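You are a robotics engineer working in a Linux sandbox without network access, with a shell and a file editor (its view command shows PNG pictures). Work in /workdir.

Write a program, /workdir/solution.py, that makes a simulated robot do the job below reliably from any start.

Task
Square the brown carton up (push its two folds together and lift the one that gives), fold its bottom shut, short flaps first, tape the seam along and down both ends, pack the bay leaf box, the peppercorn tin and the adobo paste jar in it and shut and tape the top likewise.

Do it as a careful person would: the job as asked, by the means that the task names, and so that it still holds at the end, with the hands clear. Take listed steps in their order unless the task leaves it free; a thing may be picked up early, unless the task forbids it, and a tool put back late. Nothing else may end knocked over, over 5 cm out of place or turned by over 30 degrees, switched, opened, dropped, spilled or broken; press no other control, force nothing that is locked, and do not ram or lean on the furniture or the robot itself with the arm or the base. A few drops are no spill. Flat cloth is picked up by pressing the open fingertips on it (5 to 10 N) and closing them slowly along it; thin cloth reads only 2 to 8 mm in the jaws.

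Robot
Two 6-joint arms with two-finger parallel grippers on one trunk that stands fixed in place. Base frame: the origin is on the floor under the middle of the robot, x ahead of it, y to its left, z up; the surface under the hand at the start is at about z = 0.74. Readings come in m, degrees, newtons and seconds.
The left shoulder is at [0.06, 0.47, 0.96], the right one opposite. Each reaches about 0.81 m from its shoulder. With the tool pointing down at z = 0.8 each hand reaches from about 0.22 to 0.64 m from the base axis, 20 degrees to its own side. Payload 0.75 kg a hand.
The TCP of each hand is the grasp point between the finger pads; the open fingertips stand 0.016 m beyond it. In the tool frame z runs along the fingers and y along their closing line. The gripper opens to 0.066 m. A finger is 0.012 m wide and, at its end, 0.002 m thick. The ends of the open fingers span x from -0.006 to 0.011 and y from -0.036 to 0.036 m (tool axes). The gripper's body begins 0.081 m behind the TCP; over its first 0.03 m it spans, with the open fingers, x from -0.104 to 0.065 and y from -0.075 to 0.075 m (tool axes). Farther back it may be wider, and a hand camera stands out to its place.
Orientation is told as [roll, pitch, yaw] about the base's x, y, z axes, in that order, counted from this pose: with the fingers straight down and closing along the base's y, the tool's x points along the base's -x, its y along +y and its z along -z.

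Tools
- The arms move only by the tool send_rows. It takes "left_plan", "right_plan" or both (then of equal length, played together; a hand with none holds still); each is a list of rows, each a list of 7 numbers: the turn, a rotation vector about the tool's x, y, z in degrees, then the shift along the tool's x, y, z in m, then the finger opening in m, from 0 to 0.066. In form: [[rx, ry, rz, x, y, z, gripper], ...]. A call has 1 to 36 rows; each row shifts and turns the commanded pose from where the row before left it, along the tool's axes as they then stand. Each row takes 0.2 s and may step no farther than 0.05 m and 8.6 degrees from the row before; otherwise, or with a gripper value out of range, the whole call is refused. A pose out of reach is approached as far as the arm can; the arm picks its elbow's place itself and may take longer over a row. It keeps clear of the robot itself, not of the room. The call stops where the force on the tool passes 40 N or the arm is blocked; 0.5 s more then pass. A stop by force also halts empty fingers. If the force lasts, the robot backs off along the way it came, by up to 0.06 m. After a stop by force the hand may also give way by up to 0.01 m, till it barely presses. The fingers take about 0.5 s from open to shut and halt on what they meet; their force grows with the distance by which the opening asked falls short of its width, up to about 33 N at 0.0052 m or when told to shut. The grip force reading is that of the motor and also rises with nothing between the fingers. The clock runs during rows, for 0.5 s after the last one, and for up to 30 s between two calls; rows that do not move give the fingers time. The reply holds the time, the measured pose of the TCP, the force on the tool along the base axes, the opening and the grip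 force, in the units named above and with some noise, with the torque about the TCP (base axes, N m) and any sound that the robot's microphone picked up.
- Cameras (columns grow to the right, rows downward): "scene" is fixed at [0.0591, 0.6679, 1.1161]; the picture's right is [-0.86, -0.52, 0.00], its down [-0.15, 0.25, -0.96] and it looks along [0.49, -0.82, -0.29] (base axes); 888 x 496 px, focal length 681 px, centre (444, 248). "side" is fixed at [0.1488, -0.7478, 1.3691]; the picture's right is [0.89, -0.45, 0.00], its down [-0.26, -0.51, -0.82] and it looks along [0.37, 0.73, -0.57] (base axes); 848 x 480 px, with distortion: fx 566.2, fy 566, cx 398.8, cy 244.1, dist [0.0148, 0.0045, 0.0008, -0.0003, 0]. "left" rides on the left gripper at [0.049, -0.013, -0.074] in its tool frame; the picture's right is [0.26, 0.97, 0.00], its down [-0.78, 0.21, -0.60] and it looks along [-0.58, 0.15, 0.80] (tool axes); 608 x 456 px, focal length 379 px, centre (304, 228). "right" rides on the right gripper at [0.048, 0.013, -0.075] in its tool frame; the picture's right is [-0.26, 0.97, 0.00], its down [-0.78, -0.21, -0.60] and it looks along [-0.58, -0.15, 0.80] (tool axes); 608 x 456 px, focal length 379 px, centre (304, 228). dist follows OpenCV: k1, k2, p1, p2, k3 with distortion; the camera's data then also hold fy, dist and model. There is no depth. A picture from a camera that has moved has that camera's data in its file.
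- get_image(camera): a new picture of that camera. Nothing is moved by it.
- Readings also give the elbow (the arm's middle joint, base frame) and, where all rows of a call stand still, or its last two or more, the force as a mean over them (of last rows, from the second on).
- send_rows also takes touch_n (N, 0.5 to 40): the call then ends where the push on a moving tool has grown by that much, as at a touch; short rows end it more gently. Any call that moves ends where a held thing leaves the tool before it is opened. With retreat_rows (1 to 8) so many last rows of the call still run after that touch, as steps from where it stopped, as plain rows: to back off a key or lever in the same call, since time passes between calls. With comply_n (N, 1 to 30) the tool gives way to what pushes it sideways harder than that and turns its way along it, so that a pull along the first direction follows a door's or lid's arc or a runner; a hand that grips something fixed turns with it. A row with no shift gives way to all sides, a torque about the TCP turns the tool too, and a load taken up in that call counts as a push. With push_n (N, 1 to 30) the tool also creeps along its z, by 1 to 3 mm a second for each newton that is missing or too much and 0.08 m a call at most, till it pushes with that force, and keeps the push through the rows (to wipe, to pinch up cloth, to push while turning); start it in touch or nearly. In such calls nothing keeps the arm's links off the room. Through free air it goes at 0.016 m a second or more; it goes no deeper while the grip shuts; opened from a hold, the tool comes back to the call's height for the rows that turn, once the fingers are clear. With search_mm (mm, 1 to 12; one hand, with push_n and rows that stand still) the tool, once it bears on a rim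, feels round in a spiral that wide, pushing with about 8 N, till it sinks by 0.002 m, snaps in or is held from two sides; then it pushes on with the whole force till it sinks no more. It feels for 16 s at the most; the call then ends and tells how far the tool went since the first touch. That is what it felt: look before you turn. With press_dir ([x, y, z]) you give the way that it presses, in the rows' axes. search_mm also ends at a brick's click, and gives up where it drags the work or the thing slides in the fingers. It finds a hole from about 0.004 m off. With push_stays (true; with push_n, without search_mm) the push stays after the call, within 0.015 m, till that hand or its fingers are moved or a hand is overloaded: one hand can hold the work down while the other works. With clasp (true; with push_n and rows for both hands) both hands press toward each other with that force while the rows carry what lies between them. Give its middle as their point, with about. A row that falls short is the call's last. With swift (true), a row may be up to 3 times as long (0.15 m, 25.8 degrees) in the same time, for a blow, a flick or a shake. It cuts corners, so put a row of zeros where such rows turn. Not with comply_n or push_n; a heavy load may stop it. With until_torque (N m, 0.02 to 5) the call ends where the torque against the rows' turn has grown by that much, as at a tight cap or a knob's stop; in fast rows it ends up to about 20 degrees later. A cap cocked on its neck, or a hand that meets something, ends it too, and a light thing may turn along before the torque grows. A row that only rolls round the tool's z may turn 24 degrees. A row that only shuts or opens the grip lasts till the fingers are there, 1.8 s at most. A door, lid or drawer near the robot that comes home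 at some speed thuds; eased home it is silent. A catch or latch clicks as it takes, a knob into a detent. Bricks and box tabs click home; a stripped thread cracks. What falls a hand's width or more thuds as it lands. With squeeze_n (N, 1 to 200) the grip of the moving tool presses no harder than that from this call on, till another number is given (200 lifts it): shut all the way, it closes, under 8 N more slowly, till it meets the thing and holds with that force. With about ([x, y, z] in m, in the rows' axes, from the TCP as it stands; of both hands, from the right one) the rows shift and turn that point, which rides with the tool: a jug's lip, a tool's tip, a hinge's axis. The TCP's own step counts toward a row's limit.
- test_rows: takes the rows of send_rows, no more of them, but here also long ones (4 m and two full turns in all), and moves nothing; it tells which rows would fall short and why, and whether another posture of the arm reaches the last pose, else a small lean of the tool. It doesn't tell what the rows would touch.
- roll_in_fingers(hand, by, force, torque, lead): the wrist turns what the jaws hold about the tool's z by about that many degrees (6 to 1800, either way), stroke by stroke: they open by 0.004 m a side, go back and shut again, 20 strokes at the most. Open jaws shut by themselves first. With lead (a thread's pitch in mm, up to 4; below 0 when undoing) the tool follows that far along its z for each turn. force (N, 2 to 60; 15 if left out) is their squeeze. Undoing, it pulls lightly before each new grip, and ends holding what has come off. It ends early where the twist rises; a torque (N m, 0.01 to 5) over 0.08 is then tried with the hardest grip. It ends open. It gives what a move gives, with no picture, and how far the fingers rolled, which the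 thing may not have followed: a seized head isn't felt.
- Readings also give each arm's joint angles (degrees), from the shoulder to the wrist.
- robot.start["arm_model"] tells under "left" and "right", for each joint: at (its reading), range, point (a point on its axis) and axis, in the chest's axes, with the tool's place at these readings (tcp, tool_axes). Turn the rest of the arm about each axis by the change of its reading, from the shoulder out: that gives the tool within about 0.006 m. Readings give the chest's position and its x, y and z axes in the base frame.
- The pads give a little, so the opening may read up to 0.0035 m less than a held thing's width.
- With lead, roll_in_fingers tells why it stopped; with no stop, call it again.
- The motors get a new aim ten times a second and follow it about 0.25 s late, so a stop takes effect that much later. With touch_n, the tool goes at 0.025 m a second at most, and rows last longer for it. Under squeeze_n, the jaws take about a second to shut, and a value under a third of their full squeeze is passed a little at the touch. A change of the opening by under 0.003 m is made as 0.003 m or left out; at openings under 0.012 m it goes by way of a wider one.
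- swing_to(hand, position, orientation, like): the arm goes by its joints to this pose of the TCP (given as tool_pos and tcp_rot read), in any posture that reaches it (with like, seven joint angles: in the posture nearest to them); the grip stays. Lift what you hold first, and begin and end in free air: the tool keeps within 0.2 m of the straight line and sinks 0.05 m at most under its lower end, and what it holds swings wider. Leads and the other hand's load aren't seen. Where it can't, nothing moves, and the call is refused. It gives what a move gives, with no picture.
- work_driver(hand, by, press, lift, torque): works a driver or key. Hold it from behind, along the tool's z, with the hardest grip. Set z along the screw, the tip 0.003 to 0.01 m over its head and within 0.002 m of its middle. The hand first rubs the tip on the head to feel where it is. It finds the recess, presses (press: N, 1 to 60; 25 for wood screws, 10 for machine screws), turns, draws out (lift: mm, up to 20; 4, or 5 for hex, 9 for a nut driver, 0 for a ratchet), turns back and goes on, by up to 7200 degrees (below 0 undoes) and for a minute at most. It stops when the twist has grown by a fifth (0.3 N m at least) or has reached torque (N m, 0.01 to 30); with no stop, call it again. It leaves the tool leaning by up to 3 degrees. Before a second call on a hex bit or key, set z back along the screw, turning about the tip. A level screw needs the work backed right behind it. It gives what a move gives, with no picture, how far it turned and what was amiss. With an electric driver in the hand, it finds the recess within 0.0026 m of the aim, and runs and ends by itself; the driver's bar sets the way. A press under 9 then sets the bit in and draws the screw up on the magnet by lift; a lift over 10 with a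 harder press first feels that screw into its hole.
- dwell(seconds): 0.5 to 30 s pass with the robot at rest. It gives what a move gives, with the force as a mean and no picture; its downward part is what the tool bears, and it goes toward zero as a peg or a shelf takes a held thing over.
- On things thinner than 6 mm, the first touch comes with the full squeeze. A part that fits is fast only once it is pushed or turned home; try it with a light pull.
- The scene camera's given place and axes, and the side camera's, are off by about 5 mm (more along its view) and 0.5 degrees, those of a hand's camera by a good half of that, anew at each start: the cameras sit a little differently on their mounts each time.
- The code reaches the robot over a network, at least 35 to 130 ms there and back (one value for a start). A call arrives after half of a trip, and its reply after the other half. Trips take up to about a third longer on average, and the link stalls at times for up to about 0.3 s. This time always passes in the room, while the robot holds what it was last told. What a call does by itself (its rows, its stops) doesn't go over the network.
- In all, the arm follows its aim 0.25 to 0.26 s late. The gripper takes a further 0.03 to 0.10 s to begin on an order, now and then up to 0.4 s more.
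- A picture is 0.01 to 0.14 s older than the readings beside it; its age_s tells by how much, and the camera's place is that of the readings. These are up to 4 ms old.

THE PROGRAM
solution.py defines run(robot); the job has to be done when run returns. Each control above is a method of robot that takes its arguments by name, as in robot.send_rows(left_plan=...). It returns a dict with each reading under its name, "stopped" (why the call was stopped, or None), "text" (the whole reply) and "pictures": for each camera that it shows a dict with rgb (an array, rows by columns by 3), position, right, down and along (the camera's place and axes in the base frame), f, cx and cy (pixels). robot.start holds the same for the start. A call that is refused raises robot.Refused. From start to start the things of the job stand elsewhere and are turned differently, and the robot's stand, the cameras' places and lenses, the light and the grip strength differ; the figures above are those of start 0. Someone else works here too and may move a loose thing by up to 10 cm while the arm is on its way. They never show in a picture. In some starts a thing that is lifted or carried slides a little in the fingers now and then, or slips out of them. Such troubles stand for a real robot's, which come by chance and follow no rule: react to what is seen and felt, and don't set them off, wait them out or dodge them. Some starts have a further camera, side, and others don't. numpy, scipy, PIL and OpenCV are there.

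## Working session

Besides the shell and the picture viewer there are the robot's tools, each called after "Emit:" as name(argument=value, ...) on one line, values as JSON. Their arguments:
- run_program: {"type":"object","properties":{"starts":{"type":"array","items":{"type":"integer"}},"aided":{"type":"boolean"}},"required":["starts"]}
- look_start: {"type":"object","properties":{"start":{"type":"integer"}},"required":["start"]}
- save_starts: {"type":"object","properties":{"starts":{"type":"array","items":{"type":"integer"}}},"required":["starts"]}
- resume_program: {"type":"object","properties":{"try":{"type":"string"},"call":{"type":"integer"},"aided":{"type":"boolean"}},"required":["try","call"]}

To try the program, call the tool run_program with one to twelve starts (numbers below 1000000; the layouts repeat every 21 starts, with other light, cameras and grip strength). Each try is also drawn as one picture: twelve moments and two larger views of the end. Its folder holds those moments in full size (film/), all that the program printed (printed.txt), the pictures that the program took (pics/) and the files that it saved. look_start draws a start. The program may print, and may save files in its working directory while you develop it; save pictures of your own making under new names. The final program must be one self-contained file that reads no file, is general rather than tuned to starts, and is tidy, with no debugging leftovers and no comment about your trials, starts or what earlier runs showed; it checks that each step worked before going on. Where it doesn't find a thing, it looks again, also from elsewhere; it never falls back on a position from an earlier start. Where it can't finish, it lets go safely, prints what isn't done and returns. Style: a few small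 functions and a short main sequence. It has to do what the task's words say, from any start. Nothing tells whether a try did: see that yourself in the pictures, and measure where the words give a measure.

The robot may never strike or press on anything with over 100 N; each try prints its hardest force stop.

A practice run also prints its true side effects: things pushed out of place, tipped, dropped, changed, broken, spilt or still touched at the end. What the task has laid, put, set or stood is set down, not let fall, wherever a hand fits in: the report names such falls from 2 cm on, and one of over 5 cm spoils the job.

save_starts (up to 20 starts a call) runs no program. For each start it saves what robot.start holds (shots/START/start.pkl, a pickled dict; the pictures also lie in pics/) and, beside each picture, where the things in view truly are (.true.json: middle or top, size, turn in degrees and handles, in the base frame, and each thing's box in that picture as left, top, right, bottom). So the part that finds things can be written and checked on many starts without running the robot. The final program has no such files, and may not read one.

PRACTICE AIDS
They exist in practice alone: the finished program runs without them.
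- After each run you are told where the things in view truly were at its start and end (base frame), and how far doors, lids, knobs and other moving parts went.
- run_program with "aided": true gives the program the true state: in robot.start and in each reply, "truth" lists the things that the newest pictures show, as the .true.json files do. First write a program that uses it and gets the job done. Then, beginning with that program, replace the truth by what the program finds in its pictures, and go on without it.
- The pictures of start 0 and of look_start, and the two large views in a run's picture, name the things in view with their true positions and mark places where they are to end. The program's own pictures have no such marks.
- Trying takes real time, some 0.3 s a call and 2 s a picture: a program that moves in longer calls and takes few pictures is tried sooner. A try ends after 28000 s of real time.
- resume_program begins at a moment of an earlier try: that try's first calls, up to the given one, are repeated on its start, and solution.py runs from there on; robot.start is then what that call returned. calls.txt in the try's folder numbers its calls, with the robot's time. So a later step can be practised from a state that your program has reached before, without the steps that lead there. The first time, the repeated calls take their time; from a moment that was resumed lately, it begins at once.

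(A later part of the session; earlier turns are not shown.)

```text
truly, parts that move: brown carton left bottom flap turns from 90 (shut) to 0 (open) degrees: 0 at the start, 0 to 122.1 on the way, 89.7 at the end; brown carton front bottom flap turns from 90 (shut) to 0 (open) degrees: 0 at the start, 0 to 90.3 on the way, 90 at the end; brown carton back bottom flap turns from 90 (shut) to 0 (open) degrees: 0 at the start, -0.1 to 90.3 on the way, 90 at the end; brown carton right bottom flap turns from 90 (shut) to 0 (open) degrees: -0 at the start, -0 to 115.3 on the way, 89.7 at the end; brown carton left wall turns from 90 (shut) to 0 (open) degrees: 2 at the start, 2 to 135 on the way, 89.6 at the end; brown carton back wall turns from 90 (shut) to 0 (open) degrees: 178 at the start, 45 to 178 on the way, 90.4 at the end; brown carton right wall turns from 90 (shut) to 0 (open) degrees: 2 at the start, 2 to 135 on the way, 89.6 at the end; brown carton left top flap turns from 90 (shut) to 0 (open) degrees: 0 at the start, 0 to 114.2 on the way, 90 at the end
The carton is packed, and taped below and above.

start 552: the program ran to its end; ended at 1448 s after 811 calls; force stops 0; side effects: none; picture: runs/109_start552/film.png
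truly, at the start (base frame, m): brown carton middle [0.397, -0.098, 0.742], turned -81.0 degrees; bay leaf box middle [0.381, 0.252, 0.762], turned 76.0 degrees; brown carton inside top [0.353, -0.105, 0.818], turned -81.0 degrees; peppercorn tin middle [0.457, 0.227, 0.764], turned 72.0 degrees; adobo paste jar middle [0.533, 0.201, 0.764], turned 72.0 degrees; brown carton front bottom flap middle [0.31, -0.112, 0.742], turned to 0.0 degrees (shut 90.0, open 0.0); brown carton left bottom flap middle [0.308, -0.077, 0.748], turned to 0.0 degrees (shut 90.0, open 0.0); brown carton left wall middle [0.392, -0.063, 0.748], turned to 2.0 degrees (shut 90.0, open 0.0); brown carton back bottom flap middle [0.334, -0.26, 0.751], turned to 0.0 degrees (shut 90.0, open 0.0); brown carton back wall middle [0.422, -0.245, 0.751], turned to 178.0 degrees (shut 90.0, open 0.0); brown carton left top flap middle [0.476, -0.049, 0.748], turned to 0.0 degrees (shut 90.0, open 0.0); brown carton front top flap middle [0.485, -0.083, 0.742], turned to 0.0 degrees (shut 90.0, open 0.0); brown carton back top flap middle [0.509, -0.231, 0.751], turned to 0.0 degrees (shut 90.0, open 0.0); pink tray middle [0.457, 0.227, 0.747], turned 72.0 degrees; leaflet middle [0.68, -0.208, 0.873], turned -92.0 degrees; red tape gun middle [0.425, -0.502, 0.769], turned 1.0 degrees
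truly, at the end (base frame, m): brown carton middle [0.491, -0.189, 0.792], turned -101.0 degrees; bay leaf box middle [0.378, -0.218, 0.765], turned 170.0 degrees; brown carton inside top [0.416, -0.175, 0.748], turned -101.0 degrees; brown carton left top flap middle [0.429, -0.103, 0.839], turned to 90.0 degrees (shut 90.0, open 0.0); brown carton right top flap middle [0.402, -0.248, 0.839], turned to 90.0 degrees (shut 90.0, open 0.0); red tape gun middle [0.428, -0.5, 0.769], turned 0.0 degrees; brown carton back top flap middle [0.377, -0.168, 0.843], turned to 90.3 degrees (shut 90.0, open 0.0); brown carton right wall middle [0.395, -0.285, 0.792], turned to 89.7 degrees (shut 90.0, open 0.0); brown carton front top flap middle [0.453, -0.182, 0.843], turned to 90.3 degrees (shut 90.0, open 0.0); brown carton left wall middle [0.436, -0.065, 0.792], turned to 89.7 degrees (shut 90.0, open 0.0); brown carton back wall middle [0.34, -0.161, 0.792], turned to 90.3 degrees (shut 90.0, open 0.0); brown carton left bottom flap middle [0.429, -0.103, 0.745], turned to 89.7 degrees (shut 90.0, open 0.0); brown carton back bottom flap middle [0.377, -0.168, 0.742], turned to 90.0 degrees (shut 90.0, open 0.0); brown carton front bottom flap middle [0.453, -0.182, 0.742], turned to 90.0 degrees (shut 90.0, open 0.0); leaflet middle [0.68, -0.208, 0.873], turned -92.0 degrees
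truly, parts that move: brown carton front bottom flap turns from 90 (shut) to 0 (open) degrees: 0 at the start, 0 to 90.5 on the way, 90 at the end; brown carton left bottom flap turns from 90 (shut) to 0 (open) degrees: 0 at the start, 0 to 117.8 on the way, 89.7 at the end; brown carton left wall turns from 90 (shut) to 0 (open) degrees: 2 at the start, 2 to 135 on the way, 89.7 at the end; brown carton back bottom flap turns from 90 (shut) to 0 (open) degrees: 0 at the start, -0.1 to 90.3 on the way, 90 at the end; brown carton back wall turns from 90 (shut) to 0 (open) degrees: 178 at the start, 45 to 178 on the way, 90.3 at the end; brown carton left top flap turns from 90 (shut) to 0 (open) degrees: 0 at the start, 0 to 110.4 on the way, 90 at the end; brown carton front top flap turns from 90 (shut) to 0 (open) degrees: 0 at the start, -1.9 to 90.4 on the way, 90.3 at the end; brown carton back top flap turns from 90 (shut) to 0 (open) degrees: 0 at the start, -0.6 to 90.3 on the way, 90.3 at the end
Setback: the peppercorn tin has slid in the fingers
Setback: the peppercorn tin has moved
Setback: stopped in row 7 (right hand): the held thing left the tool; the commanded pose is now the measured one
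The carton is packed, and taped below and above.

start 553: the program ran to its end; ended at 1432 s after 768 calls; force stops 0; side effects: none; picture: runs/109_start553/film.png
truly, at the start (base frame, m): brown carton middle [0.499, -0.201, 0.742], turned -119.0 degrees; bay leaf box middle [0.582, 0.125, 0.762], turned -79.0 degrees; brown carton inside top [0.46, -0.179, 0.818], turned -119.0 degrees; peppercorn tin middle [0.502, 0.114, 0.764], turned -83.0 degrees; adobo paste jar middle [0.423, 0.104, 0.764], turned -83.0 degrees; brown carton back bottom flap middle [0.348, -0.288, 0.751], turned to 0.0 degrees (shut 90.0, open 0.0); brown carton front bottom flap middle [0.422, -0.157, 0.742], turned to 0.0 degrees (shut 90.0, open 0.0); brown carton left bottom flap middle [0.442, -0.129, 0.748], turned to 0.0 degrees (shut 90.0, open 0.0); brown carton right bottom flap middle [0.334, -0.32, 0.744], turned to -0.0 degrees (shut 90.0, open 0.0); brown carton back wall middle [0.425, -0.331, 0.751], turned to 178.0 degrees (shut 90.0, open 0.0); pink tray middle [0.502, 0.114, 0.747], turned -83.0 degrees; brown carton left wall middle [0.516, -0.17, 0.748], turned to 2.0 degrees (shut 90.0, open 0.0); brown carton back top flap middle [0.502, -0.375, 0.751], turned to 0.0 degrees (shut 90.0, open 0.0); brown carton front top flap middle [0.576, -0.245, 0.742], turned to 0.0 degrees (shut 90.0, open 0.0); brown carton left top flap middle [0.59, -0.212, 0.748], turned to 0.0 degrees (shut 90.0, open 0.0); leaflet middle [0.756, -0.272, 0.873], turned -97.0 degrees
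truly, at the end (base frame, m): brown carton middle [0.483, -0.194, 0.792], turned -102.0 degrees; bay leaf box middle [0.371, -0.217, 0.765], turned -11.0 degrees; brown carton inside top [0.408, -0.178, 0.748], turned -102.0 degrees; peppercorn tin middle [0.37, -0.127, 0.768], turned 64.0 degrees; adobo paste jar middle [0.459, -0.141, 0.768], turned -93.0 degrees; brown carton left top flap middle [0.424, -0.107, 0.839], turned to 90.0 degrees (shut 90.0, open 0.0); red tape gun middle [0.446, -0.615, 0.769], turned 23.0 degrees; brown carton back top flap middle [0.37, -0.171, 0.843], turned to 90.3 degrees (shut 90.0, open 0.0); brown carton front top flap middle [0.446, -0.187, 0.843], turned to 90.3 degrees (shut 90.0, open 0.0); brown carton left wall middle [0.431, -0.069, 0.792], turned to 89.7 degrees (shut 90.0, open 0.0); brown carton back wall middle [0.333, -0.163, 0.792], turned to 90.3 degrees (shut 90.0, open 0.0); brown carton right top flap middle [0.393, -0.251, 0.839], turned to 90.0 degrees (shut 90.0, open 0.0); brown carton left bottom flap middle [0.424, -0.107, 0.745], turned to 89.7 degrees (shut 90.0, open 0.0); brown carton right wall middle [0.385, -0.288, 0.792], turned to 89.7 degrees (shut 90.0, open 0.0); brown carton back bottom flap middle [0.37, -0.171, 0.742], turned to 90.0 degrees (shut 90.0, open 0.0); brown carton front bottom flap middle [0.446, -0.187, 0.742], turned to 90.0 degrees (shut 90.0, open 0.0)
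truly, parts that move: brown carton back bottom flap turns from 90 (shut) to 0 (open) degrees: 0 at the start, 0 to 90.3 on the way, 90 at the end; brown carton front bottom flap turns from 90 (shut) to 0 (open) degrees: 0 at the start, 0 to 90.6 on the way, 90 at the end; brown carton left bottom flap turns from 90 (shut) to 0 (open) degrees: 0 at the start, 0 to 126 on the way, 89.7 at the end; brown carton right bottom flap turns from 90 (shut) to 0 (open) degrees: -0 at the start, -0 to 116.3 on the way, 89.7 at the end; brown carton back wall turns from 90 (shut) to 0 (open) degrees: 178 at the start, 45 to 178 on the way, 90.3 at the end; brown carton left wall turns from 90 (shut) to 0 (open) degrees: 2 at the start, 2 to 135 on the way, 89.7 at the end; brown carton back top flap turns from 90 (shut) to 0 (open) degrees: 0 at the start, -0.5 to 90.3 on the way, 90.3 at the end; brown carton front top flap turns from 90 (shut) to 0 (open) degrees: 0 at the start, -2 to 90.3 on the way, 90.3 at the end
Setback: the adobo paste jar has moved
The carton is packed, and taped below and above.

start 554: the program ran to its end; ended at 1521 s after 837 calls; force stops 0; side effects: none; picture: runs/109_start554/film.png
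truly, at the start (base frame, m): brown carton middle [0.445, -0.145, 0.742], turned -90.0 degrees; bay leaf box middle [0.37, 0.211, 0.762], turned 16.0 degrees; brown carton inside top [0.4, -0.145, 0.818], turned -90.0 degrees; peppercorn tin middle [0.387, 0.133, 0.764], turned 12.0 degrees; adobo paste jar middle [0.403, 0.055, 0.764], turned 12.0 degrees; pink tray middle [0.387, 0.133, 0.747], turned 12.0 degrees; brown carton left bottom flap middle [0.36, -0.11, 0.748], turned to 0.0 degrees (shut 90.0, open 0.0); brown carton front bottom flap middle [0.356, -0.145, 0.742], turned to 0.0 degrees (shut 90.0, open 0.0); brown carton back bottom flap middle [0.356, -0.295, 0.751], turned to 0.0 degrees (shut 90.0, open 0.0); brown carton left wall middle [0.445, -0.11, 0.748], turned to 2.0 degrees (shut 90.0, open 0.0); brown carton right bottom flap middle [0.36, -0.33, 0.744], turned to -0.0 degrees (shut 90.0, open 0.0); brown carton back wall middle [0.445, -0.295, 0.751], turned to 178.0 degrees (shut 90.0, open 0.0); brown carton right wall middle [0.445, -0.33, 0.744], turned to 2.0 degrees (shut 90.0, open 0.0); brown carton left top flap middle [0.53, -0.11, 0.748], turned to 0.0 degrees (shut 90.0, open 0.0); brown carton front top flap middle [0.534, -0.145, 0.742], turned to 0.0 degrees (shut 90.0, open 0.0); brown carton back top flap middle [0.534, -0.295, 0.751], turned to 0.0 degrees (shut 90.0, open 0.0)
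truly, at the end (base frame, m): brown carton middle [0.484, -0.19, 0.792], turned -98.0 degrees; bay leaf box middle [0.376, -0.224, 0.765], turned 174.0 degrees; brown carton inside top [0.408, -0.179, 0.748], turned -98.0 degrees; peppercorn tin middle [0.375, -0.135, 0.768], turned 93.0 degrees; adobo paste jar middle [0.453, -0.14, 0.768], turned -51.0 degrees; red tape gun middle [0.461, -0.543, 0.769], turned 0.0 degrees; brown carton left top flap middle [0.418, -0.107, 0.839], turned to 90.0 degrees (shut 90.0, open 0.0); brown carton back top flap middle [0.369, -0.175, 0.843], turned to 90.3 degrees (shut 90.0, open 0.0); brown carton right top flap middle [0.397, -0.253, 0.839], turned to 90.0 degrees (shut 90.0, open 0.0); brown carton front top flap middle [0.446, -0.184, 0.843], turned to 90.3 degrees (shut 90.0, open 0.0); brown carton left wall middle [0.423, -0.069, 0.792], turned to 89.5 degrees (shut 90.0, open 0.0); brown carton right wall middle [0.392, -0.291, 0.792], turned to 89.5 degrees (shut 90.0, open 0.0); brown carton back wall middle [0.331, -0.17, 0.792], turned to 90.5 degrees (shut 90.0, open 0.0); brown carton left bottom flap middle [0.418, -0.107, 0.745], turned to 89.7 degrees (shut 90.0, open 0.0); brown carton right bottom flap middle [0.397, -0.253, 0.745], turned to 89.7 degrees (shut 90.0, open 0.0); brown carton back bottom flap middle [0.369, -0.175, 0.742], turned to 90.0 degrees (shut 90.0, open 0.0)
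truly, parts that move: brown carton left bottom flap turns from 90 (shut) to 0 (open) degrees: 0 at the start, 0 to 120.7 on the way, 89.7 at the end; brown carton front bottom flap turns from 90 (shut) to 0 (open) degrees: 0 at the start, 0 to 90.7 on the way, 90 at the end; brown carton back bottom flap turns from 90 (shut) to 0 (open) degrees: 0 at the start, 0 to 90.3 on the way, 90 at the end; brown carton left wall turns from 90 (shut) to 0 (open) degrees: 2 at the start, 2 to 135 on the way, 89.5 at the end; brown carton right bottom flap turns from 90 (shut) to 0 (open) degrees: -0 at the start, -0 to 116.5 on the way, 89.7 at the end; brown carton back wall turns from 90 (shut) to 0 (open) degrees: 178 at the start, 45 to 178 on the way, 90.5 at the end; brown carton right wall turns from 90 (shut) to 0 (open) degrees: 2 at the start, 2 to 135 on the way, 89.5 at the end; brown carton left top flap turns from 90 (shut) to 0 (open) degrees: 0 at the start, 0 to 111 on the way, 90 at the end
Setback: the tape does not hold the flaps
The carton is packed, and taped below and above.

start 555: the program ran to its end; ended at 1438 s after 830 calls; force stops 0; side effects: none; picture: runs/109_start555/film.png
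truly, at the start (base frame, m): brown carton middle [0.45, -0.248, 0.742], turned -82.0 degrees; bay leaf box middle [0.448, 0.02, 0.762], turned 112.0 degrees; brown carton inside top [0.406, -0.254, 0.818], turned -82.0 degrees; peppercorn tin middle [0.524, 0.044, 0.764], turned 108.0 degrees; adobo paste jar middle [0.6, 0.068, 0.764], turned 108.0 degrees; brown carton back bottom flap middle [0.382, -0.408, 0.751], turned to 0.0 degrees (shut 90.0, open 0.0); pink tray middle [0.524, 0.044, 0.747], turned 108.0 degrees; brown carton front bottom flap middle [0.362, -0.259, 0.742], turned to 0.0 degrees (shut 90.0, open 0.0); brown carton back wall middle [0.47, -0.396, 0.751], turned to 178.0 degrees (shut 90.0, open 0.0); brown carton left bottom flap middle [0.361, -0.224, 0.748], turned to 0.0 degrees (shut 90.0, open 0.0); brown carton right bottom flap middle [0.39, -0.442, 0.744], turned to -0.0 degrees (shut 90.0, open 0.0); brown carton left wall middle [0.446, -0.213, 0.748], turned to 2.0 degrees (shut 90.0, open 0.0); brown carton right wall middle [0.474, -0.431, 0.744], turned to 2.0 degrees (shut 90.0, open 0.0); brown carton back top flap middle [0.558, -0.385, 0.751], turned to 0.0 degrees (shut 90.0, open 0.0); brown carton front top flap middle [0.538, -0.236, 0.742], turned to 0.0 degrees (shut 90.0, open 0.0); brown carton left top flap middle [0.53, -0.202, 0.748], turned to 0.0 degrees (shut 90.0, open 0.0)
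truly, at the end (base frame, m): brown carton middle [0.481, -0.22, 0.792], turned -101.0 degrees; bay leaf box middle [0.369, -0.248, 0.765], turned -10.0 degrees; brown carton inside top [0.406, -0.206, 0.748], turned -101.0 degrees; peppercorn tin middle [0.365, -0.159, 0.768], turned -109.0 degrees; adobo paste jar middle [0.456, -0.173, 0.768], turned 68.0 degrees; red tape gun middle [0.458, -0.589, 0.769], turned 5.0 degrees; brown carton left top flap middle [0.419, -0.134, 0.839], turned to 90.0 degrees (shut 90.0, open 0.0); brown carton back top flap middle [0.368, -0.199, 0.843], turned to 90.3 degrees (shut 90.0, open 0.0); brown carton right top flap middle [0.392, -0.279, 0.839], turned to 90.0 degrees (shut 90.0, open 0.0); brown carton left wall middle [0.426, -0.096, 0.792], turned to 89.6 degrees (shut 90.0, open 0.0); brown carton right wall middle [0.385, -0.316, 0.792], turned to 89.6 degrees (shut 90.0, open 0.0); brown carton front top flap middle [0.444, -0.213, 0.843], turned to 90.3 degrees (shut 90.0, open 0.0); brown carton back wall middle [0.33, -0.192, 0.792], turned to 90.4 degrees (shut 90.0, open 0.0); brown carton left bottom flap middle [0.419, -0.134, 0.745], turned to 89.7 degrees (shut 90.0, open 0.0); brown carton right bottom flap middle [0.392, -0.279, 0.745], turned to 89.7 degrees (shut 90.0, open 0.0); brown carton back bottom flap middle [0.368, -0.199, 0.742], turned to 90.0 degrees (shut 90.0, open 0.0)
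truly, parts that move: brown carton back bottom flap turns from 90 (shut) to 0 (open) degrees: 0 at the start, 0 to 90.3 on the way, 90 at the end; brown carton front bottom flap turns from 90 (shut) to 0 (open) degrees: 0 at the start, 0 to 90.3 on the way, 90 at the end; brown carton back wall turns from 90 (shut) to 0 (open) degrees: 178 at the start, 45 to 178 on the way, 90.4 at the end; brown carton left bottom flap turns from 90 (shut) to 0 (open) degrees: 0 at the start, 0 to 120.2 on the way, 89.7 at the end; brown carton right bottom flap turns from 90 (shut) to 0 (open) degrees: -0 at the start, -0 to 116.2 on the way, 89.7 at the end; brown carton left wall turns from 90 (shut) to 0 (open) degrees: 2 at the start, 2 to 135 on the way, 89.6 at the end; brown carton right wall turns from 90 (shut) to 0 (open) degrees: 2 at the start, 2 to 135 on the way, 89.6 at the end; brown carton back top flap turns from 90 (shut) to 0 (open) degrees: 0 at the start, -0.3 to 90.3 on the way, 90.3 at the end
The carton is packed, and taped below and above.

start 557: the program ran to its end; ended at 1371 s after 769 calls; force stops 0; side effects: none; picture: runs/109_start557/film.png
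truly, at the start (base frame, m): brown carton middle [0.478, -0.206, 0.742], turned -101.0 degrees; bay leaf box middle [0.469, 0.128, 0.762], turned 79.0 degrees; brown carton inside top [0.434, -0.197, 0.818], turned -101.0 degrees; peppercorn tin middle [0.546, 0.107, 0.764], turned 75.0 degrees; adobo paste jar middle [0.623, 0.086, 0.764], turned 75.0 degrees; brown carton back wall middle [0.448, -0.353, 0.751], turned to 178.0 degrees (shut 90.0, open 0.0); brown carton back bottom flap middle [0.361, -0.335, 0.751], turned to 0.0 degrees (shut 90.0, open 0.0); brown carton right wall middle [0.441, -0.387, 0.744], turned to 2.0 degrees (shut 90.0, open 0.0); brown carton right bottom flap middle [0.358, -0.37, 0.744], turned to -0.0 degrees (shut 90.0, open 0.0); brown carton back top flap middle [0.535, -0.37, 0.751], turned to 0.0 degrees (shut 90.0, open 0.0); brown carton front bottom flap middle [0.391, -0.188, 0.742], turned to 0.0 degrees (shut 90.0, open 0.0); brown carton left wall middle [0.485, -0.171, 0.748], turned to 2.0 degrees (shut 90.0, open 0.0); brown carton right top flap middle [0.525, -0.404, 0.744], turned to -0.0 degrees (shut 90.0, open 0.0); brown carton left bottom flap middle [0.402, -0.155, 0.748], turned to 0.0 degrees (shut 90.0, open 0.0); brown carton front top flap middle [0.565, -0.223, 0.742], turned to 0.0 degrees (shut 90.0, open 0.0); brown carton left top flap middle [0.568, -0.188, 0.748], turned to 0.0 degrees (shut 90.0, open 0.0)
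truly, at the end (base frame, m): brown carton middle [0.497, -0.189, 0.792], turned -99.0 degrees; bay leaf box middle [0.385, -0.222, 0.765], turned -9.0 degrees; brown carton inside top [0.421, -0.178, 0.748], turned -99.0 degrees; peppercorn tin middle [0.379, -0.129, 0.768], turned -145.0 degrees; adobo paste jar middle [0.469, -0.142, 0.768], turned 33.0 degrees; red tape gun middle [0.527, -0.656, 0.769], turned 16.0 degrees; brown carton left top flap middle [0.432, -0.105, 0.839], turned to 90.0 degrees (shut 90.0, open 0.0); brown carton back top flap middle [0.382, -0.173, 0.843], turned to 90.3 degrees (shut 90.0, open 0.0); brown carton left wall middle [0.438, -0.068, 0.792], turned to 89.5 degrees (shut 90.0, open 0.0); brown carton front top flap middle [0.459, -0.184, 0.843], turned to 90.3 degrees (shut 90.0, open 0.0); brown carton back wall middle [0.345, -0.167, 0.792], turned to 90.5 degrees (shut 90.0, open 0.0); brown carton right top flap middle [0.409, -0.251, 0.839], turned to 90.0 degrees (shut 90.0, open 0.0); brown carton left bottom flap middle [0.432, -0.105, 0.745], turned to 89.7 degrees (shut 90.0, open 0.0); brown carton back bottom flap middle [0.382, -0.173, 0.742], turned to 90.0 degrees (shut 90.0, open 0.0); brown carton right wall middle [0.403, -0.289, 0.792], turned to 89.5 degrees (shut 90.0, open 0.0); brown carton front bottom flap middle [0.459, -0.184, 0.742], turned to 90.0 degrees (shut 90.0, open 0.0)
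truly, parts that move: brown carton back wall turns from 90 (shut) to 0 (open) degrees: 178 at the start, 45 to 178 on the way, 90.5 at the end; brown carton back bottom flap turns from 90 (shut) to 0 (open) degrees: 0 at the start, 0 to 90.3 on the way, 90 at the end; brown carton right wall turns from 90 (shut) to 0 (open) degrees: 2 at the start, 2 to 135 on the way, 89.5 at the end; brown carton right bottom flap turns from 90 (shut) to 0 (open) degrees: -0 at the start, -0 to 116.8 on the way, 89.7 at the end; brown carton back top flap turns from 90 (shut) to 0 (open) degrees: 0 at the start, -0.4 to 90.3 on the way, 90.3 at the end; brown carton front bottom flap turns from 90 (shut) to 0 (open) degrees: 0 at the start, 0 to 90.3 on the way, 90 at the end; brown carton left wall turns from 90 (shut) to 0 (open) degrees: 2 at the start, 2 to 135 on the way, 89.5 at the end; brown carton right top flap turns from 90 (shut) to 0 (open) degrees: -0 at the start, -0 to 113 on the way, 90 at the end
The carton is packed, and taped below and above.

start 559: the program ran to its end; ended at 1785 s after 980 calls; force stops 0; side effects: none; picture: runs/109_start559/film.png
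truly, at the start (base frame, m): brown carton middle [0.495, -0.145, 0.742], turned -90.0 degrees; bay leaf box middle [0.533, 0.188, 0.762], turned -1.0 degrees; brown carton inside top [0.45, -0.145, 0.818], turned -90.0 degrees; peppercorn tin middle [0.526, 0.108, 0.764], turned -5.0 degrees; adobo paste jar middle [0.519, 0.028, 0.764], turned -5.0 degrees; brown carton left bottom flap middle [0.41, -0.11, 0.748], turned to 0.0 degrees (shut 90.0, open 0.0); brown carton front bottom flap middle [0.406, -0.145, 0.742], turned to 0.0 degrees (shut 90.0, open 0.0); brown carton left wall middle [0.495, -0.11, 0.748], turned to 2.0 degrees (shut 90.0, open 0.0); brown carton back bottom flap middle [0.406, -0.295, 0.751], turned to 0.0 degrees (shut 90.0, open 0.0); brown carton right bottom flap middle [0.41, -0.33, 0.744], turned to -0.0 degrees (shut 90.0, open 0.0); brown carton back wall middle [0.495, -0.295, 0.751], turned to 178.0 degrees (shut 90.0, open 0.0); brown carton left top flap middle [0.58, -0.11, 0.748], turned to 0.0 degrees (shut 90.0, open 0.0); brown carton front top flap middle [0.584, -0.145, 0.742], turned to 0.0 degrees (shut 90.0, open 0.0); brown carton right wall middle [0.495, -0.33, 0.744], turned to 2.0 degrees (shut 90.0, open 0.0); brown carton back top flap middle [0.584, -0.295, 0.751], turned to 0.0 degrees (shut 90.0, open 0.0); pink tray middle [0.526, 0.108, 0.747], turned -5.0 degrees
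truly, at the end (base frame, m): brown carton middle [0.487, -0.188, 0.792], turned -99.0 degrees; bay leaf box middle [0.375, -0.216, 0.765], turned 171.0 degrees; brown carton inside top [0.411, -0.175, 0.748], turned -99.0 degrees; peppercorn tin middle [0.37, -0.125, 0.768], turned 136.0 degrees; adobo paste jar middle [0.462, -0.137, 0.768], turned 24.0 degrees; brown carton left top flap middle [0.423, -0.103, 0.839], turned to 90.0 degrees (shut 90.0, open 0.0); red tape gun middle [0.513, -0.545, 0.769], turned -1.0 degrees; brown carton back top flap middle [0.373, -0.17, 0.843], turned to 90.3 degrees (shut 90.0, open 0.0); brown carton front top flap middle [0.449, -0.181, 0.843], turned to 90.3 degrees (shut 90.0, open 0.0); brown carton left wall middle [0.429, -0.065, 0.792], turned to 89.4 degrees (shut 90.0, open 0.0); brown carton right top flap middle [0.399, -0.248, 0.839], turned to 90.0 degrees (shut 90.0, open 0.0); brown carton right wall middle [0.393, -0.286, 0.792], turned to 89.4 degrees (shut 90.0, open 0.0); brown carton back wall middle [0.335, -0.164, 0.792], turned to 90.6 degrees (shut 90.0, open 0.0); brown carton left bottom flap middle [0.423, -0.103, 0.745], turned to 89.7 degrees (shut 90.0, open 0.0); brown carton back bottom flap middle [0.373, -0.17, 0.742], turned to 90.0 degrees (shut 90.0, open 0.0); brown carton right bottom flap middle [0.399, -0.248, 0.745], turned to 89.7 degrees (shut 90.0, open 0.0)
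truly, parts that move: brown carton left bottom flap turns from 90 (shut) to 0 (open) degrees: 0 at the start, 0 to 120.5 on the way, 89.7 at the end; brown carton front bottom flap turns from 90 (shut) to 0 (open) degrees: 0 at the start, 0 to 90.6 on the way, 90 at the end; brown carton left wall turns from 90 (shut) to 0 (open) degrees: 2 at the start, 2 to 135 on the way, 89.4 at the end; brown carton back bottom flap turns from 90 (shut) to 0 (open) degrees: 0 at the start, -0.1 to 90.3 on the way, 90 at the end; brown carton right bottom flap turns from 90 (shut) to 0 (open) degrees: -0 at the start, -0 to 114.5 on the way, 89.7 at the end; brown carton back wall turns from 90 (shut) to 0 (open) degrees: 178 at the start, 45 to 178 on the way, 90.6 at the end; brown carton left top flap turns from 90 (shut) to 0 (open) degrees: 0 at the start, 0 to 116 on the way, 90 at the end; brown carton front top flap turns from 90 (shut) to 0 (open) degrees: 0 at the start, -2.4 to 90.8 on the way, 90.3 at the end
Setback: the tape does not hold the flaps
Setback: the adobo paste jar has moved
Setback: the tape does not stick
The carton is packed, and taped below and above.

start 561: the program ran to its end; ended at 1537 s after 855 calls; force stops 0; side effects: none; picture: runs/109_start561/film.png
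truly, at the start (base frame, m): brown carton middle [0.464, -0.248, 0.742], turned -87.0 degrees; bay leaf box middle [0.511, 0.006, 0.762], turned -178.0 degrees; brown carton inside top [0.42, -0.25, 0.818], turned -87.0 degrees; peppercorn tin middle [0.515, 0.086, 0.764], turned 178.0 degrees; adobo paste jar middle [0.518, 0.166, 0.764], turned 178.0 degrees; brown carton back bottom flap middle [0.383, -0.402, 0.751], turned to 0.0 degrees (shut 90.0, open 0.0); brown carton back wall middle [0.472, -0.397, 0.751], turned to 178.0 degrees (shut 90.0, open 0.0); brown carton right bottom flap middle [0.389, -0.437, 0.744], turned to -0.0 degrees (shut 90.0, open 0.0); brown carton right wall middle [0.474, -0.433, 0.744], turned to 2.0 degrees (shut 90.0, open 0.0); brown carton front bottom flap middle [0.376, -0.252, 0.742], turned to 0.0 degrees (shut 90.0, open 0.0); brown carton back top flap middle [0.561, -0.393, 0.751], turned to 0.0 degrees (shut 90.0, open 0.0); brown carton left bottom flap middle [0.378, -0.217, 0.748], turned to 0.0 degrees (shut 90.0, open 0.0); brown carton left wall middle [0.462, -0.213, 0.748], turned to 2.0 degrees (shut 90.0, open 0.0); brown carton right top flap middle [0.559, -0.428, 0.744], turned to -0.0 degrees (shut 90.0, open 0.0); brown carton front top flap middle [0.553, -0.243, 0.742], turned to 0.0 degrees (shut 90.0, open 0.0); brown carton left top flap middle [0.547, -0.208, 0.748], turned to 0.0 degrees (shut 90.0, open 0.0)
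truly, at the end (base frame, m): brown carton middle [0.485, -0.198, 0.792], turned -103.0 degrees; bay leaf box middle [0.372, -0.219, 0.765], turned -12.0 degrees; brown carton inside top [0.41, -0.181, 0.748], turned -103.0 degrees; peppercorn tin middle [0.373, -0.128, 0.768], turned -29.0 degrees; adobo paste jar middle [0.459, -0.147, 0.768], turned 129.0 degrees; red tape gun middle [0.551, -0.641, 0.769], turned 3.0 degrees; brown carton left top flap middle [0.427, -0.11, 0.839], turned to 90.0 degrees (shut 90.0, open 0.0); brown carton back top flap middle [0.372, -0.173, 0.843], turned to 90.3 degrees (shut 90.0, open 0.0); brown carton left wall middle [0.435, -0.073, 0.792], turned to 89.5 degrees (shut 90.0, open 0.0); brown carton front top flap middle [0.448, -0.19, 0.843], turned to 90.3 degrees (shut 90.0, open 0.0); brown carton back wall middle [0.335, -0.165, 0.792], turned to 90.5 degrees (shut 90.0, open 0.0); brown carton right top flap middle [0.393, -0.253, 0.839], turned to 90.0 degrees (shut 90.0, open 0.0); brown carton left bottom flap middle [0.427, -0.11, 0.745], turned to 89.7 degrees (shut 90.0, open 0.0); brown carton back bottom flap middle [0.372, -0.173, 0.742], turned to 90.0 degrees (shut 90.0, open 0.0); pink tray middle [0.515, 0.089, 0.747], turned 177.0 degrees; brown carton right wall middle [0.385, -0.29, 0.792], turned to 89.5 degrees (shut 90.0, open 0.0)
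truly, parts that move: brown carton back bottom flap turns from 90 (shut) to 0 (open) degrees: 0 at the start, 0 to 90.3 on the way, 90 at the end; brown carton back wall turns from 90 (shut) to 0 (open) degrees: 178 at the start, 45 to 178 on the way, 90.5 at the end; brown carton right bottom flap turns from 90 (shut) to 0 (open) degrees: -0 at the start, -0.1 to 113.4 on the way, 89.7 at the end; brown carton right wall turns from 90 (shut) to 0 (open) degrees: 2 at the start, 2 to 135 on the way, 89.5 at the end; brown carton front bottom flap turns from 90 (shut) to 0 (open) degrees: 0 at the start, 0 to 90.3 on the way, 90 at the end; brown carton back top flap turns from 90 (shut) to 0 (open) degrees: 0 at the start, -0.4 to 90.3 on the way, 90.3 at the end; brown carton left bottom flap turns from 90 (shut) to 0 (open) degrees: 0 at the start, -0.6 to 118.2 on the way, 89.7 at the end; brown carton left wall turns from 90 (shut) to 0 (open) degrees: 2 at the start, 2 to 135 on the way, 89.5 at the end
Setback: the walls did not rise with the fingers
Setback: the bay leaf box has moved
The carton is packed, and taped below and above.

start 564: the program ran to its end; ended at 934 s after 542 calls; force stops 0; side effects: none; picture: runs/109_start564/film.png
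truly, at the start (base frame, m): brown carton middle [0.445, -0.097, 0.742], turned -80.0 degrees; bay leaf box middle [0.356, 0.173, 0.762], turned 80.0 degrees; brown carton inside top [0.401, -0.105, 0.818], turned -80.0 degrees; peppercorn tin middle [0.433, 0.153, 0.764], turned 76.0 degrees; adobo paste jar middle [0.511, 0.134, 0.764], turned 76.0 degrees; brown carton left bottom flap middle [0.355, -0.078, 0.748], turned to 0.0 degrees (shut 90.0, open 0.0); brown carton front bottom flap middle [0.357, -0.113, 0.742], turned to 0.0 degrees (shut 90.0, open 0.0); pink tray middle [0.433, 0.153, 0.747], turned 76.0 degrees; brown carton left wall middle [0.438, -0.063, 0.748], turned to 2.0 degrees (shut 90.0, open 0.0); brown carton back bottom flap middle [0.384, -0.26, 0.751], turned to 0.0 degrees (shut 90.0, open 0.0); brown carton back wall middle [0.472, -0.245, 0.751], turned to 178.0 degrees (shut 90.0, open 0.0); brown carton left top flap middle [0.522, -0.047, 0.748], turned to 0.0 degrees (shut 90.0, open 0.0); brown carton front top flap middle [0.532, -0.081, 0.742], turned to 0.0 degrees (shut 90.0, open 0.0); brown carton back top flap middle [0.559, -0.229, 0.751], turned to 0.0 degrees (shut 90.0, open 0.0)
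truly, at the end (base frame, m): brown carton middle [0.35, -0.193, 0.792], turned 82.0 degrees; bay leaf box middle [0.316, -0.043, 0.758], turned 81.0 degrees; brown carton inside top [0.426, -0.204, 0.748], turned 82.0 degrees; peppercorn tin middle [0.433, 0.153, 0.764], turned 76.0 degrees; adobo paste jar middle [0.511, 0.134, 0.764], turned 76.0 degrees; brown carton right top flap middle [0.442, -0.093, 0.877], turned to -0.0 degrees (shut 90.0, open 0.0); brown carton front top flap middle [0.351, -0.194, 0.881], turned to 0.9 degrees (shut 90.0, open 0.0); red tape gun middle [0.451, -0.689, 0.769], turned -11.0 degrees; brown carton right wall middle [0.442, -0.094, 0.792], turned to 89.7 degrees (shut 90.0, open 0.0); brown carton back top flap middle [0.502, -0.215, 0.881], turned to 0.6 degrees (shut 90.0, open 0.0); brown carton left top flap middle [0.41, -0.314, 0.877], turned to 1.0 degrees (shut 90.0, open 0.0); brown carton right bottom flap middle [0.437, -0.131, 0.746], turned to 89.9 degrees (shut 90.0, open 0.0); pink tray middle [0.433, 0.153, 0.747], turned 76.0 degrees; brown carton front bottom flap middle [0.388, -0.199, 0.742], turned to 90.2 degrees (shut 90.0, open 0.0); brown carton back wall middle [0.502, -0.215, 0.792], turned to 90.3 degrees (shut 90.0, open 0.0); brown carton left wall middle [0.41, -0.315, 0.792], turned to 89.7 degrees (shut 90.0, open 0.0)
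truly, parts that move: brown carton left bottom flap turns from 90 (shut) to 0 (open) degrees: 0 at the start, 0 to 119.9 on the way, 89.9 at the end; brown carton front bottom flap turns from 90 (shut) to 0 (open) degrees: 0 at the start, 0 to 90.3 on the way, 90.2 at the end; brown carton left wall turns from 90 (shut) to 0 (open) degrees: 2 at the start, 2 to 135 on the way, 89.7 at the end; brown carton back bottom flap turns from 90 (shut) to 0 (open) degrees: 0 at the start, 0 to 90.3 on the way, 90.2 at the end; brown carton back wall turns from 90 (shut) to 0 (open) degrees: 178 at the start, 45 to 178 on the way, 90.3 at the end; brown carton left top flap turns from 90 (shut) to 0 (open) degrees: 0 at the start, 0 to 1 on the way, 1 at the end; brown carton front top flap turns from 90 (shut) to 0 (open) degrees: 0 at the start, -1.5 to 7.6 on the way, 0.9 at the end; brown carton back top flap turns from 90 (shut) to 0 (open) degrees: 0 at the start, -0.5 to 4.4 on the way, 0.6 at the end
Setback: stopped in row 8 (right hand): the held thing left the tool; the commanded pose is now the measured one
Setback: stopped in row 9 (right hand): the held thing left the tool; the commanded pose is now the measured one
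Setback: stopped in row 14 (right hand): the held thing left the tool; the commanded pose is now the measured one
Setback: the right arm cannot swing: it found no way there; nothing moved
Setback: the left hand fell short
Setback: the left arm cannot swing: it found no way there; nothing moved
Setback: the left arm cannot swing: it found no way there; nothing moved
Setback: the left arm cannot swing: it found no way there; nothing moved
Setback: the left arm cannot swing: it found no way there; nothing moved
Setback: the left arm cannot swing: it found no way there; nothing moved
Stopped, as the left arm cannot swing: it found no way there; nothing moved. Not done: packing thing 1 of 3; packing thing 2 of 3; packing thing 3 of 3; shutting its top and taping one end; turning it round again; taping the other end of its top; putting the tape gun back
Setback: the left arm cannot swing: it found no way there; nothing moved
Not cleared away, as the left arm cannot swing: it found no way there; nothing moved
Setback: stopped in row 8 (right hand): the held thing left the tool; the commanded pose is now the measured one
Not cleared away, as stopped in row 8 (right hand): the held thing left the tool; the commanded pose is now the measured one

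start 572: the program ran to its end; ended at 1425 s after 790 calls; force stops 0; side effects: none; picture: runs/109_start572/film.png
truly, at the start (base frame, m): bay leaf box middle [0.334, 0.192, 0.762], turned 59.0 degrees; brown carton inside top [0.3, -0.167, 0.818], turned -60.0 degrees; peppercorn tin middle [0.399, 0.146, 0.764], turned 55.0 degrees; adobo paste jar middle [0.465, 0.1, 0.764], turned 55.0 degrees; brown carton left wall middle [0.321, -0.115, 0.748], turned to 2.0 degrees (shut 90.0, open 0.0); brown carton back wall middle [0.412, -0.276, 0.751], turned to 178.0 degrees (shut 90.0, open 0.0); brown carton front top flap middle [0.416, -0.101, 0.742], turned to 0.0 degrees (shut 90.0, open 0.0); brown carton left top flap middle [0.395, -0.073, 0.748], turned to 0.0 degrees (shut 90.0, open 0.0); pink tray middle [0.399, 0.146, 0.747], turned 55.0 degrees; brown carton back top flap middle [0.49, -0.232, 0.751], turned to 0.0 degrees (shut 90.0, open 0.0); brown carton front bottom flap middle [0.261, -0.189, 0.742], turned to 0.0 degrees (shut 90.0, open 0.0); brown carton left bottom flap middle [0.247, -0.157, 0.748], turned to 0.0 degrees (shut 90.0, open 0.0); brown carton back bottom flap middle [0.335, -0.319, 0.751], turned to 0.0 degrees (shut 90.0, open 0.0); brown carton right wall middle [0.43, -0.306, 0.744], turned to 2.0 degrees (shut 90.0, open 0.0); brown carton right top flap middle [0.504, -0.264, 0.744], turned to -0.0 degrees (shut 90.0, open 0.0); brown carton right bottom flap middle [0.356, -0.348, 0.744], turned to -0.0 degrees (shut 90.0, open 0.0)
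truly, at the end (base frame, m): brown carton middle [0.486, -0.189, 0.792], turned -98.0 degrees; bay leaf box middle [0.375, -0.223, 0.765], turned 173.0 degrees; brown carton inside top [0.41, -0.179, 0.748], turned -98.0 degrees; peppercorn tin middle [0.368, -0.129, 0.768], turned -129.0 degrees; adobo paste jar middle [0.458, -0.144, 0.768], turned 49.0 degrees; brown carton left top flap middle [0.42, -0.106, 0.839], turned to 90.0 degrees (shut 90.0, open 0.0); red tape gun middle [0.494, -0.634, 0.769], turned -20.0 degrees; brown carton back top flap middle [0.372, -0.175, 0.843], turned to 90.3 degrees (shut 90.0, open 0.0); brown carton front top flap middle [0.448, -0.184, 0.843], turned to 90.3 degrees (shut 90.0, open 0.0); brown carton left wall middle [0.425, -0.069, 0.792], turned to 89.4 degrees (shut 90.0, open 0.0); brown carton back wall middle [0.334, -0.17, 0.792], turned to 90.6 degrees (shut 90.0, open 0.0); brown carton right top flap middle [0.4, -0.252, 0.839], turned to 90.0 degrees (shut 90.0, open 0.0); brown carton left bottom flap middle [0.42, -0.106, 0.745], turned to 89.7 degrees (shut 90.0, open 0.0); brown carton back bottom flap middle [0.372, -0.175, 0.742], turned to 90.0 degrees (shut 90.0, open 0.0); brown carton right wall middle [0.395, -0.29, 0.792], turned to 89.4 degrees (shut 90.0, open 0.0); pink tray middle [0.399, 0.146, 0.747], turned 55.0 degrees
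truly, parts that move: brown carton left wall turns from 90 (shut) to 0 (open) degrees: 2 at the start, 2 to 135 on the way, 89.4 at the end; brown carton back wall turns from 90 (shut) to 0 (open) degrees: 178 at the start, 45 to 178 on the way, 90.6 at the end; brown carton front top flap turns from 90 (shut) to 0 (open) degrees: 0 at the start, -2.7 to 90.3 on the way, 90.3 at the end; brown carton left top flap turns from 90 (shut) to 0 (open) degrees: 0 at the start, 0 to 114.7 on the way, 90 at the end; brown carton back top flap turns from 90 (shut) to 0 (open) degrees: 0 at the start, -0.2 to 90.3 on the way, 90.3 at the end; brown carton front bottom flap turns from 90 (shut) to 0 (open) degrees: 0 at the start, 0 to 90.7 on the way, 90 at the end; brown carton left bottom flap turns from 90 (shut) to 0 (open) degrees: 0 at the start, 0 to 120.7 on the way, 89.7 at the end; brown carton back bottom flap turns from 90 (shut) to 0 (open) degrees: 0 at the start, 0 to 90.3 on the way, 90 at the end
The carton is packed, and taped below and above.
```

```bash
cd /workdir; md5sum solution.py old/final_v3.py; ls runs | tail -15; cat tools/endpics.py
```

```text
ce032bea3cf627c2f143a9d4f325cfde  solution.py
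ce032bea3cf627c2f143a9d4f325cfde  old/final_v3.py
106_start522
107_start522
108_start522
109_start548
109_start549
109_start550
109_start552
109_start553
109_start554
109_start555
109_start557
109_start559
109_start561
109_start564
109_start572
# endpics.py RUN : the last look into the carton, and the carton at the end, of each try
import sys, glob, json, os, numpy as np
from PIL import Image, ImageDraw
ds=sorted(glob.glob(f'/workdir/runs/{sys.argv[1]}_*')); W,H=300,225
im=Image.new('RGB',(W*6,H*4))
for i,d in enumerate(ds):
    fs=sorted(glob.glob(d+'/pics/*_right.png'),key=lambda f:int(os.path.basename(f).split('_')[0])); hit=[]
    for f in fs:
        j=json.load(open(f[:-3]+'json')); p=j['position']
        if 1.07<p[2]<1.135 and j['along'][2]<-0.97 and -0.26<p[1]<-0.08 and 0.33<p[0]<0.52 and int(os.path.basename(f).split('_')[0])>380: hit.append(f)
    a=Image.open(hit[-1]).convert('RGB').crop((130,10,490,280)).resize((W,H),Image.LANCZOS).point(lambda v:255*(v/255)**0.7)
    ImageDraw.Draw(a).text((2,2),f'{d[-3:]} {len(hit)} {os.path.basename(hit[-1])}',fill=(0,255,255))
    b=Image.open(sorted(glob.glob(d+'/film/*.png'))[-1]).convert('RGB'); w,h=b.size
    b=b.crop((int(w*.36),int(h*.2),int(w*.78),int(h*.2+w*.42*.75))).resize((W,H),Image.LANCZOS).point(lambda v:255*(v/255)**0.8)
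    im.paste(a,((i%3)*2*W,(i//3)*H)); im.paste(b,(((i%3)*2+1)*W,(i//3)*H))
im.save('/tmp/end.png')
```

```bash
cd /workdir; cat runs/109_start564/printed.txt | tail -40; wc -l runs/109_start564/calls.txt; tail -60 runs/109_start564/calls.txt | cut -c1-220
```

```text
Setback: stopped in row 8 (right hand): the held thing left the tool; the commanded pose is now the measured one
Setback: stopped in row 9 (right hand): the held thing left the tool; the commanded pose is now the measured one
Setback: stopped in row 14 (right hand): the held thing left the tool; the commanded pose is now the measured one
Setback: the right arm cannot swing: it found no way there; nothing moved
Setback: the left hand fell short
Setback: the left arm cannot swing: it found no way there; nothing moved
Setback: the left arm cannot swing: it found no way there; nothing moved
Setback: the left arm cannot swing: it found no way there; nothing moved
Setback: the left arm cannot swing: it found no way there; nothing moved
Setback: the left arm cannot swing: it found no way there; nothing moved
Stopped, as the left arm cannot swing: it found no way there; nothing moved. Not done: packing thing 1 of 3; packing thing 2 of 3; packing thing 3 of 3; shutting its top and taping one end; turning it round again; taping the other end of its top; putting the tape gun back
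Setback: the left arm cannot swing: it found no way there; nothing moved
Not cleared away, as the left arm cannot swing: it found no way there; nothing moved
Setback: stopped in row 8 (right hand): the held thing left the tool; the commanded pose is now the measured one
Not cleared away, as stopped in row 8 (right hand): the held thing left the tool; the commanded pose is now the measured one
535 runs/109_start564/calls.txt
476 838.1 s get_image
477 842.1 s send_rows
478 843.7 s send_rows
479 843.7 s get_image
480 844.8 s send_rows
481 844.8 s get_image
482 845.7 s send_rows
483 846.4 s send_rows
484 848.0 s send_rows
485 851.1 s send_rows
486 851.2 s get_image
487 855.7 s send_rows
488 858.0 s send_rows
489 858.8 s swing_to
490 862.0 s send_rows
491 862.0 s get_image
492 865.4 s send_rows
493 865.5 s get_image
494 869.5 s send_rows
495 869.6 s get_image
496 871.0 s send_rows
497 871.0 s get_image
498 877.3 s send_rows
499 880.6 s send_rows
500 882.0 s send_rows
501 883.3 s send_rows
502 884.1 s send_rows
503 888.9 s send_rows
504 890.2 s send_rows
505 894.9 s send_rows
506 896.7 s send_rows
507 897.5 s send_rows
508 898.4 s send_rows
509 899.2 s send_rows
510 900.0 s send_rows
511 900.9 s send_rows
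512 901.7 s send_rows
513 906.1 s send_rows
514 906.2 s get_image
515 907.5 s send_rows
516 907.6 s get_image
517 910.1 s send_rows
518 910.2 s get_image
519 911.5 s send_rows
520 911.6 s get_image
521 915.3 s send_rows
522 916.2 s send_rows
523 916.3 s get_image
524 917.5 s send_rows
525 918.3 s send_rows
526 919.9 s send_rows
527 923.0 s send_rows
528 926.3 s send_rows
529 929.6 s send_rows
530 930.4 s swing_to
531 931.2 s swing_to
532 932.5 s send_rows
533 932.6 s get_image
534 933.8 s send_rows
535 933.8 s get_image
```

```bash
cd /workdir; sed -i 's/    a=Image.open(hit\[-1\])/    if not hit: hit=[fs[-1]]\n    a=Image.open(hit[-1])/' tools/endpics.py; python3 tools/endpics.py 109; ls runs/109_start564; ls runs/109_start564/film
```

```text
calls.txt
film
film.png
pics
printed.txt
solution.py
00_0s.png
01_45s.png
02_74s.png
03_115s.png
04_165s.png
05_240s.png
06_297s.png
07_417s.png
08_571s.png
09_743s.png
10_825s.png
11_934s.png
```

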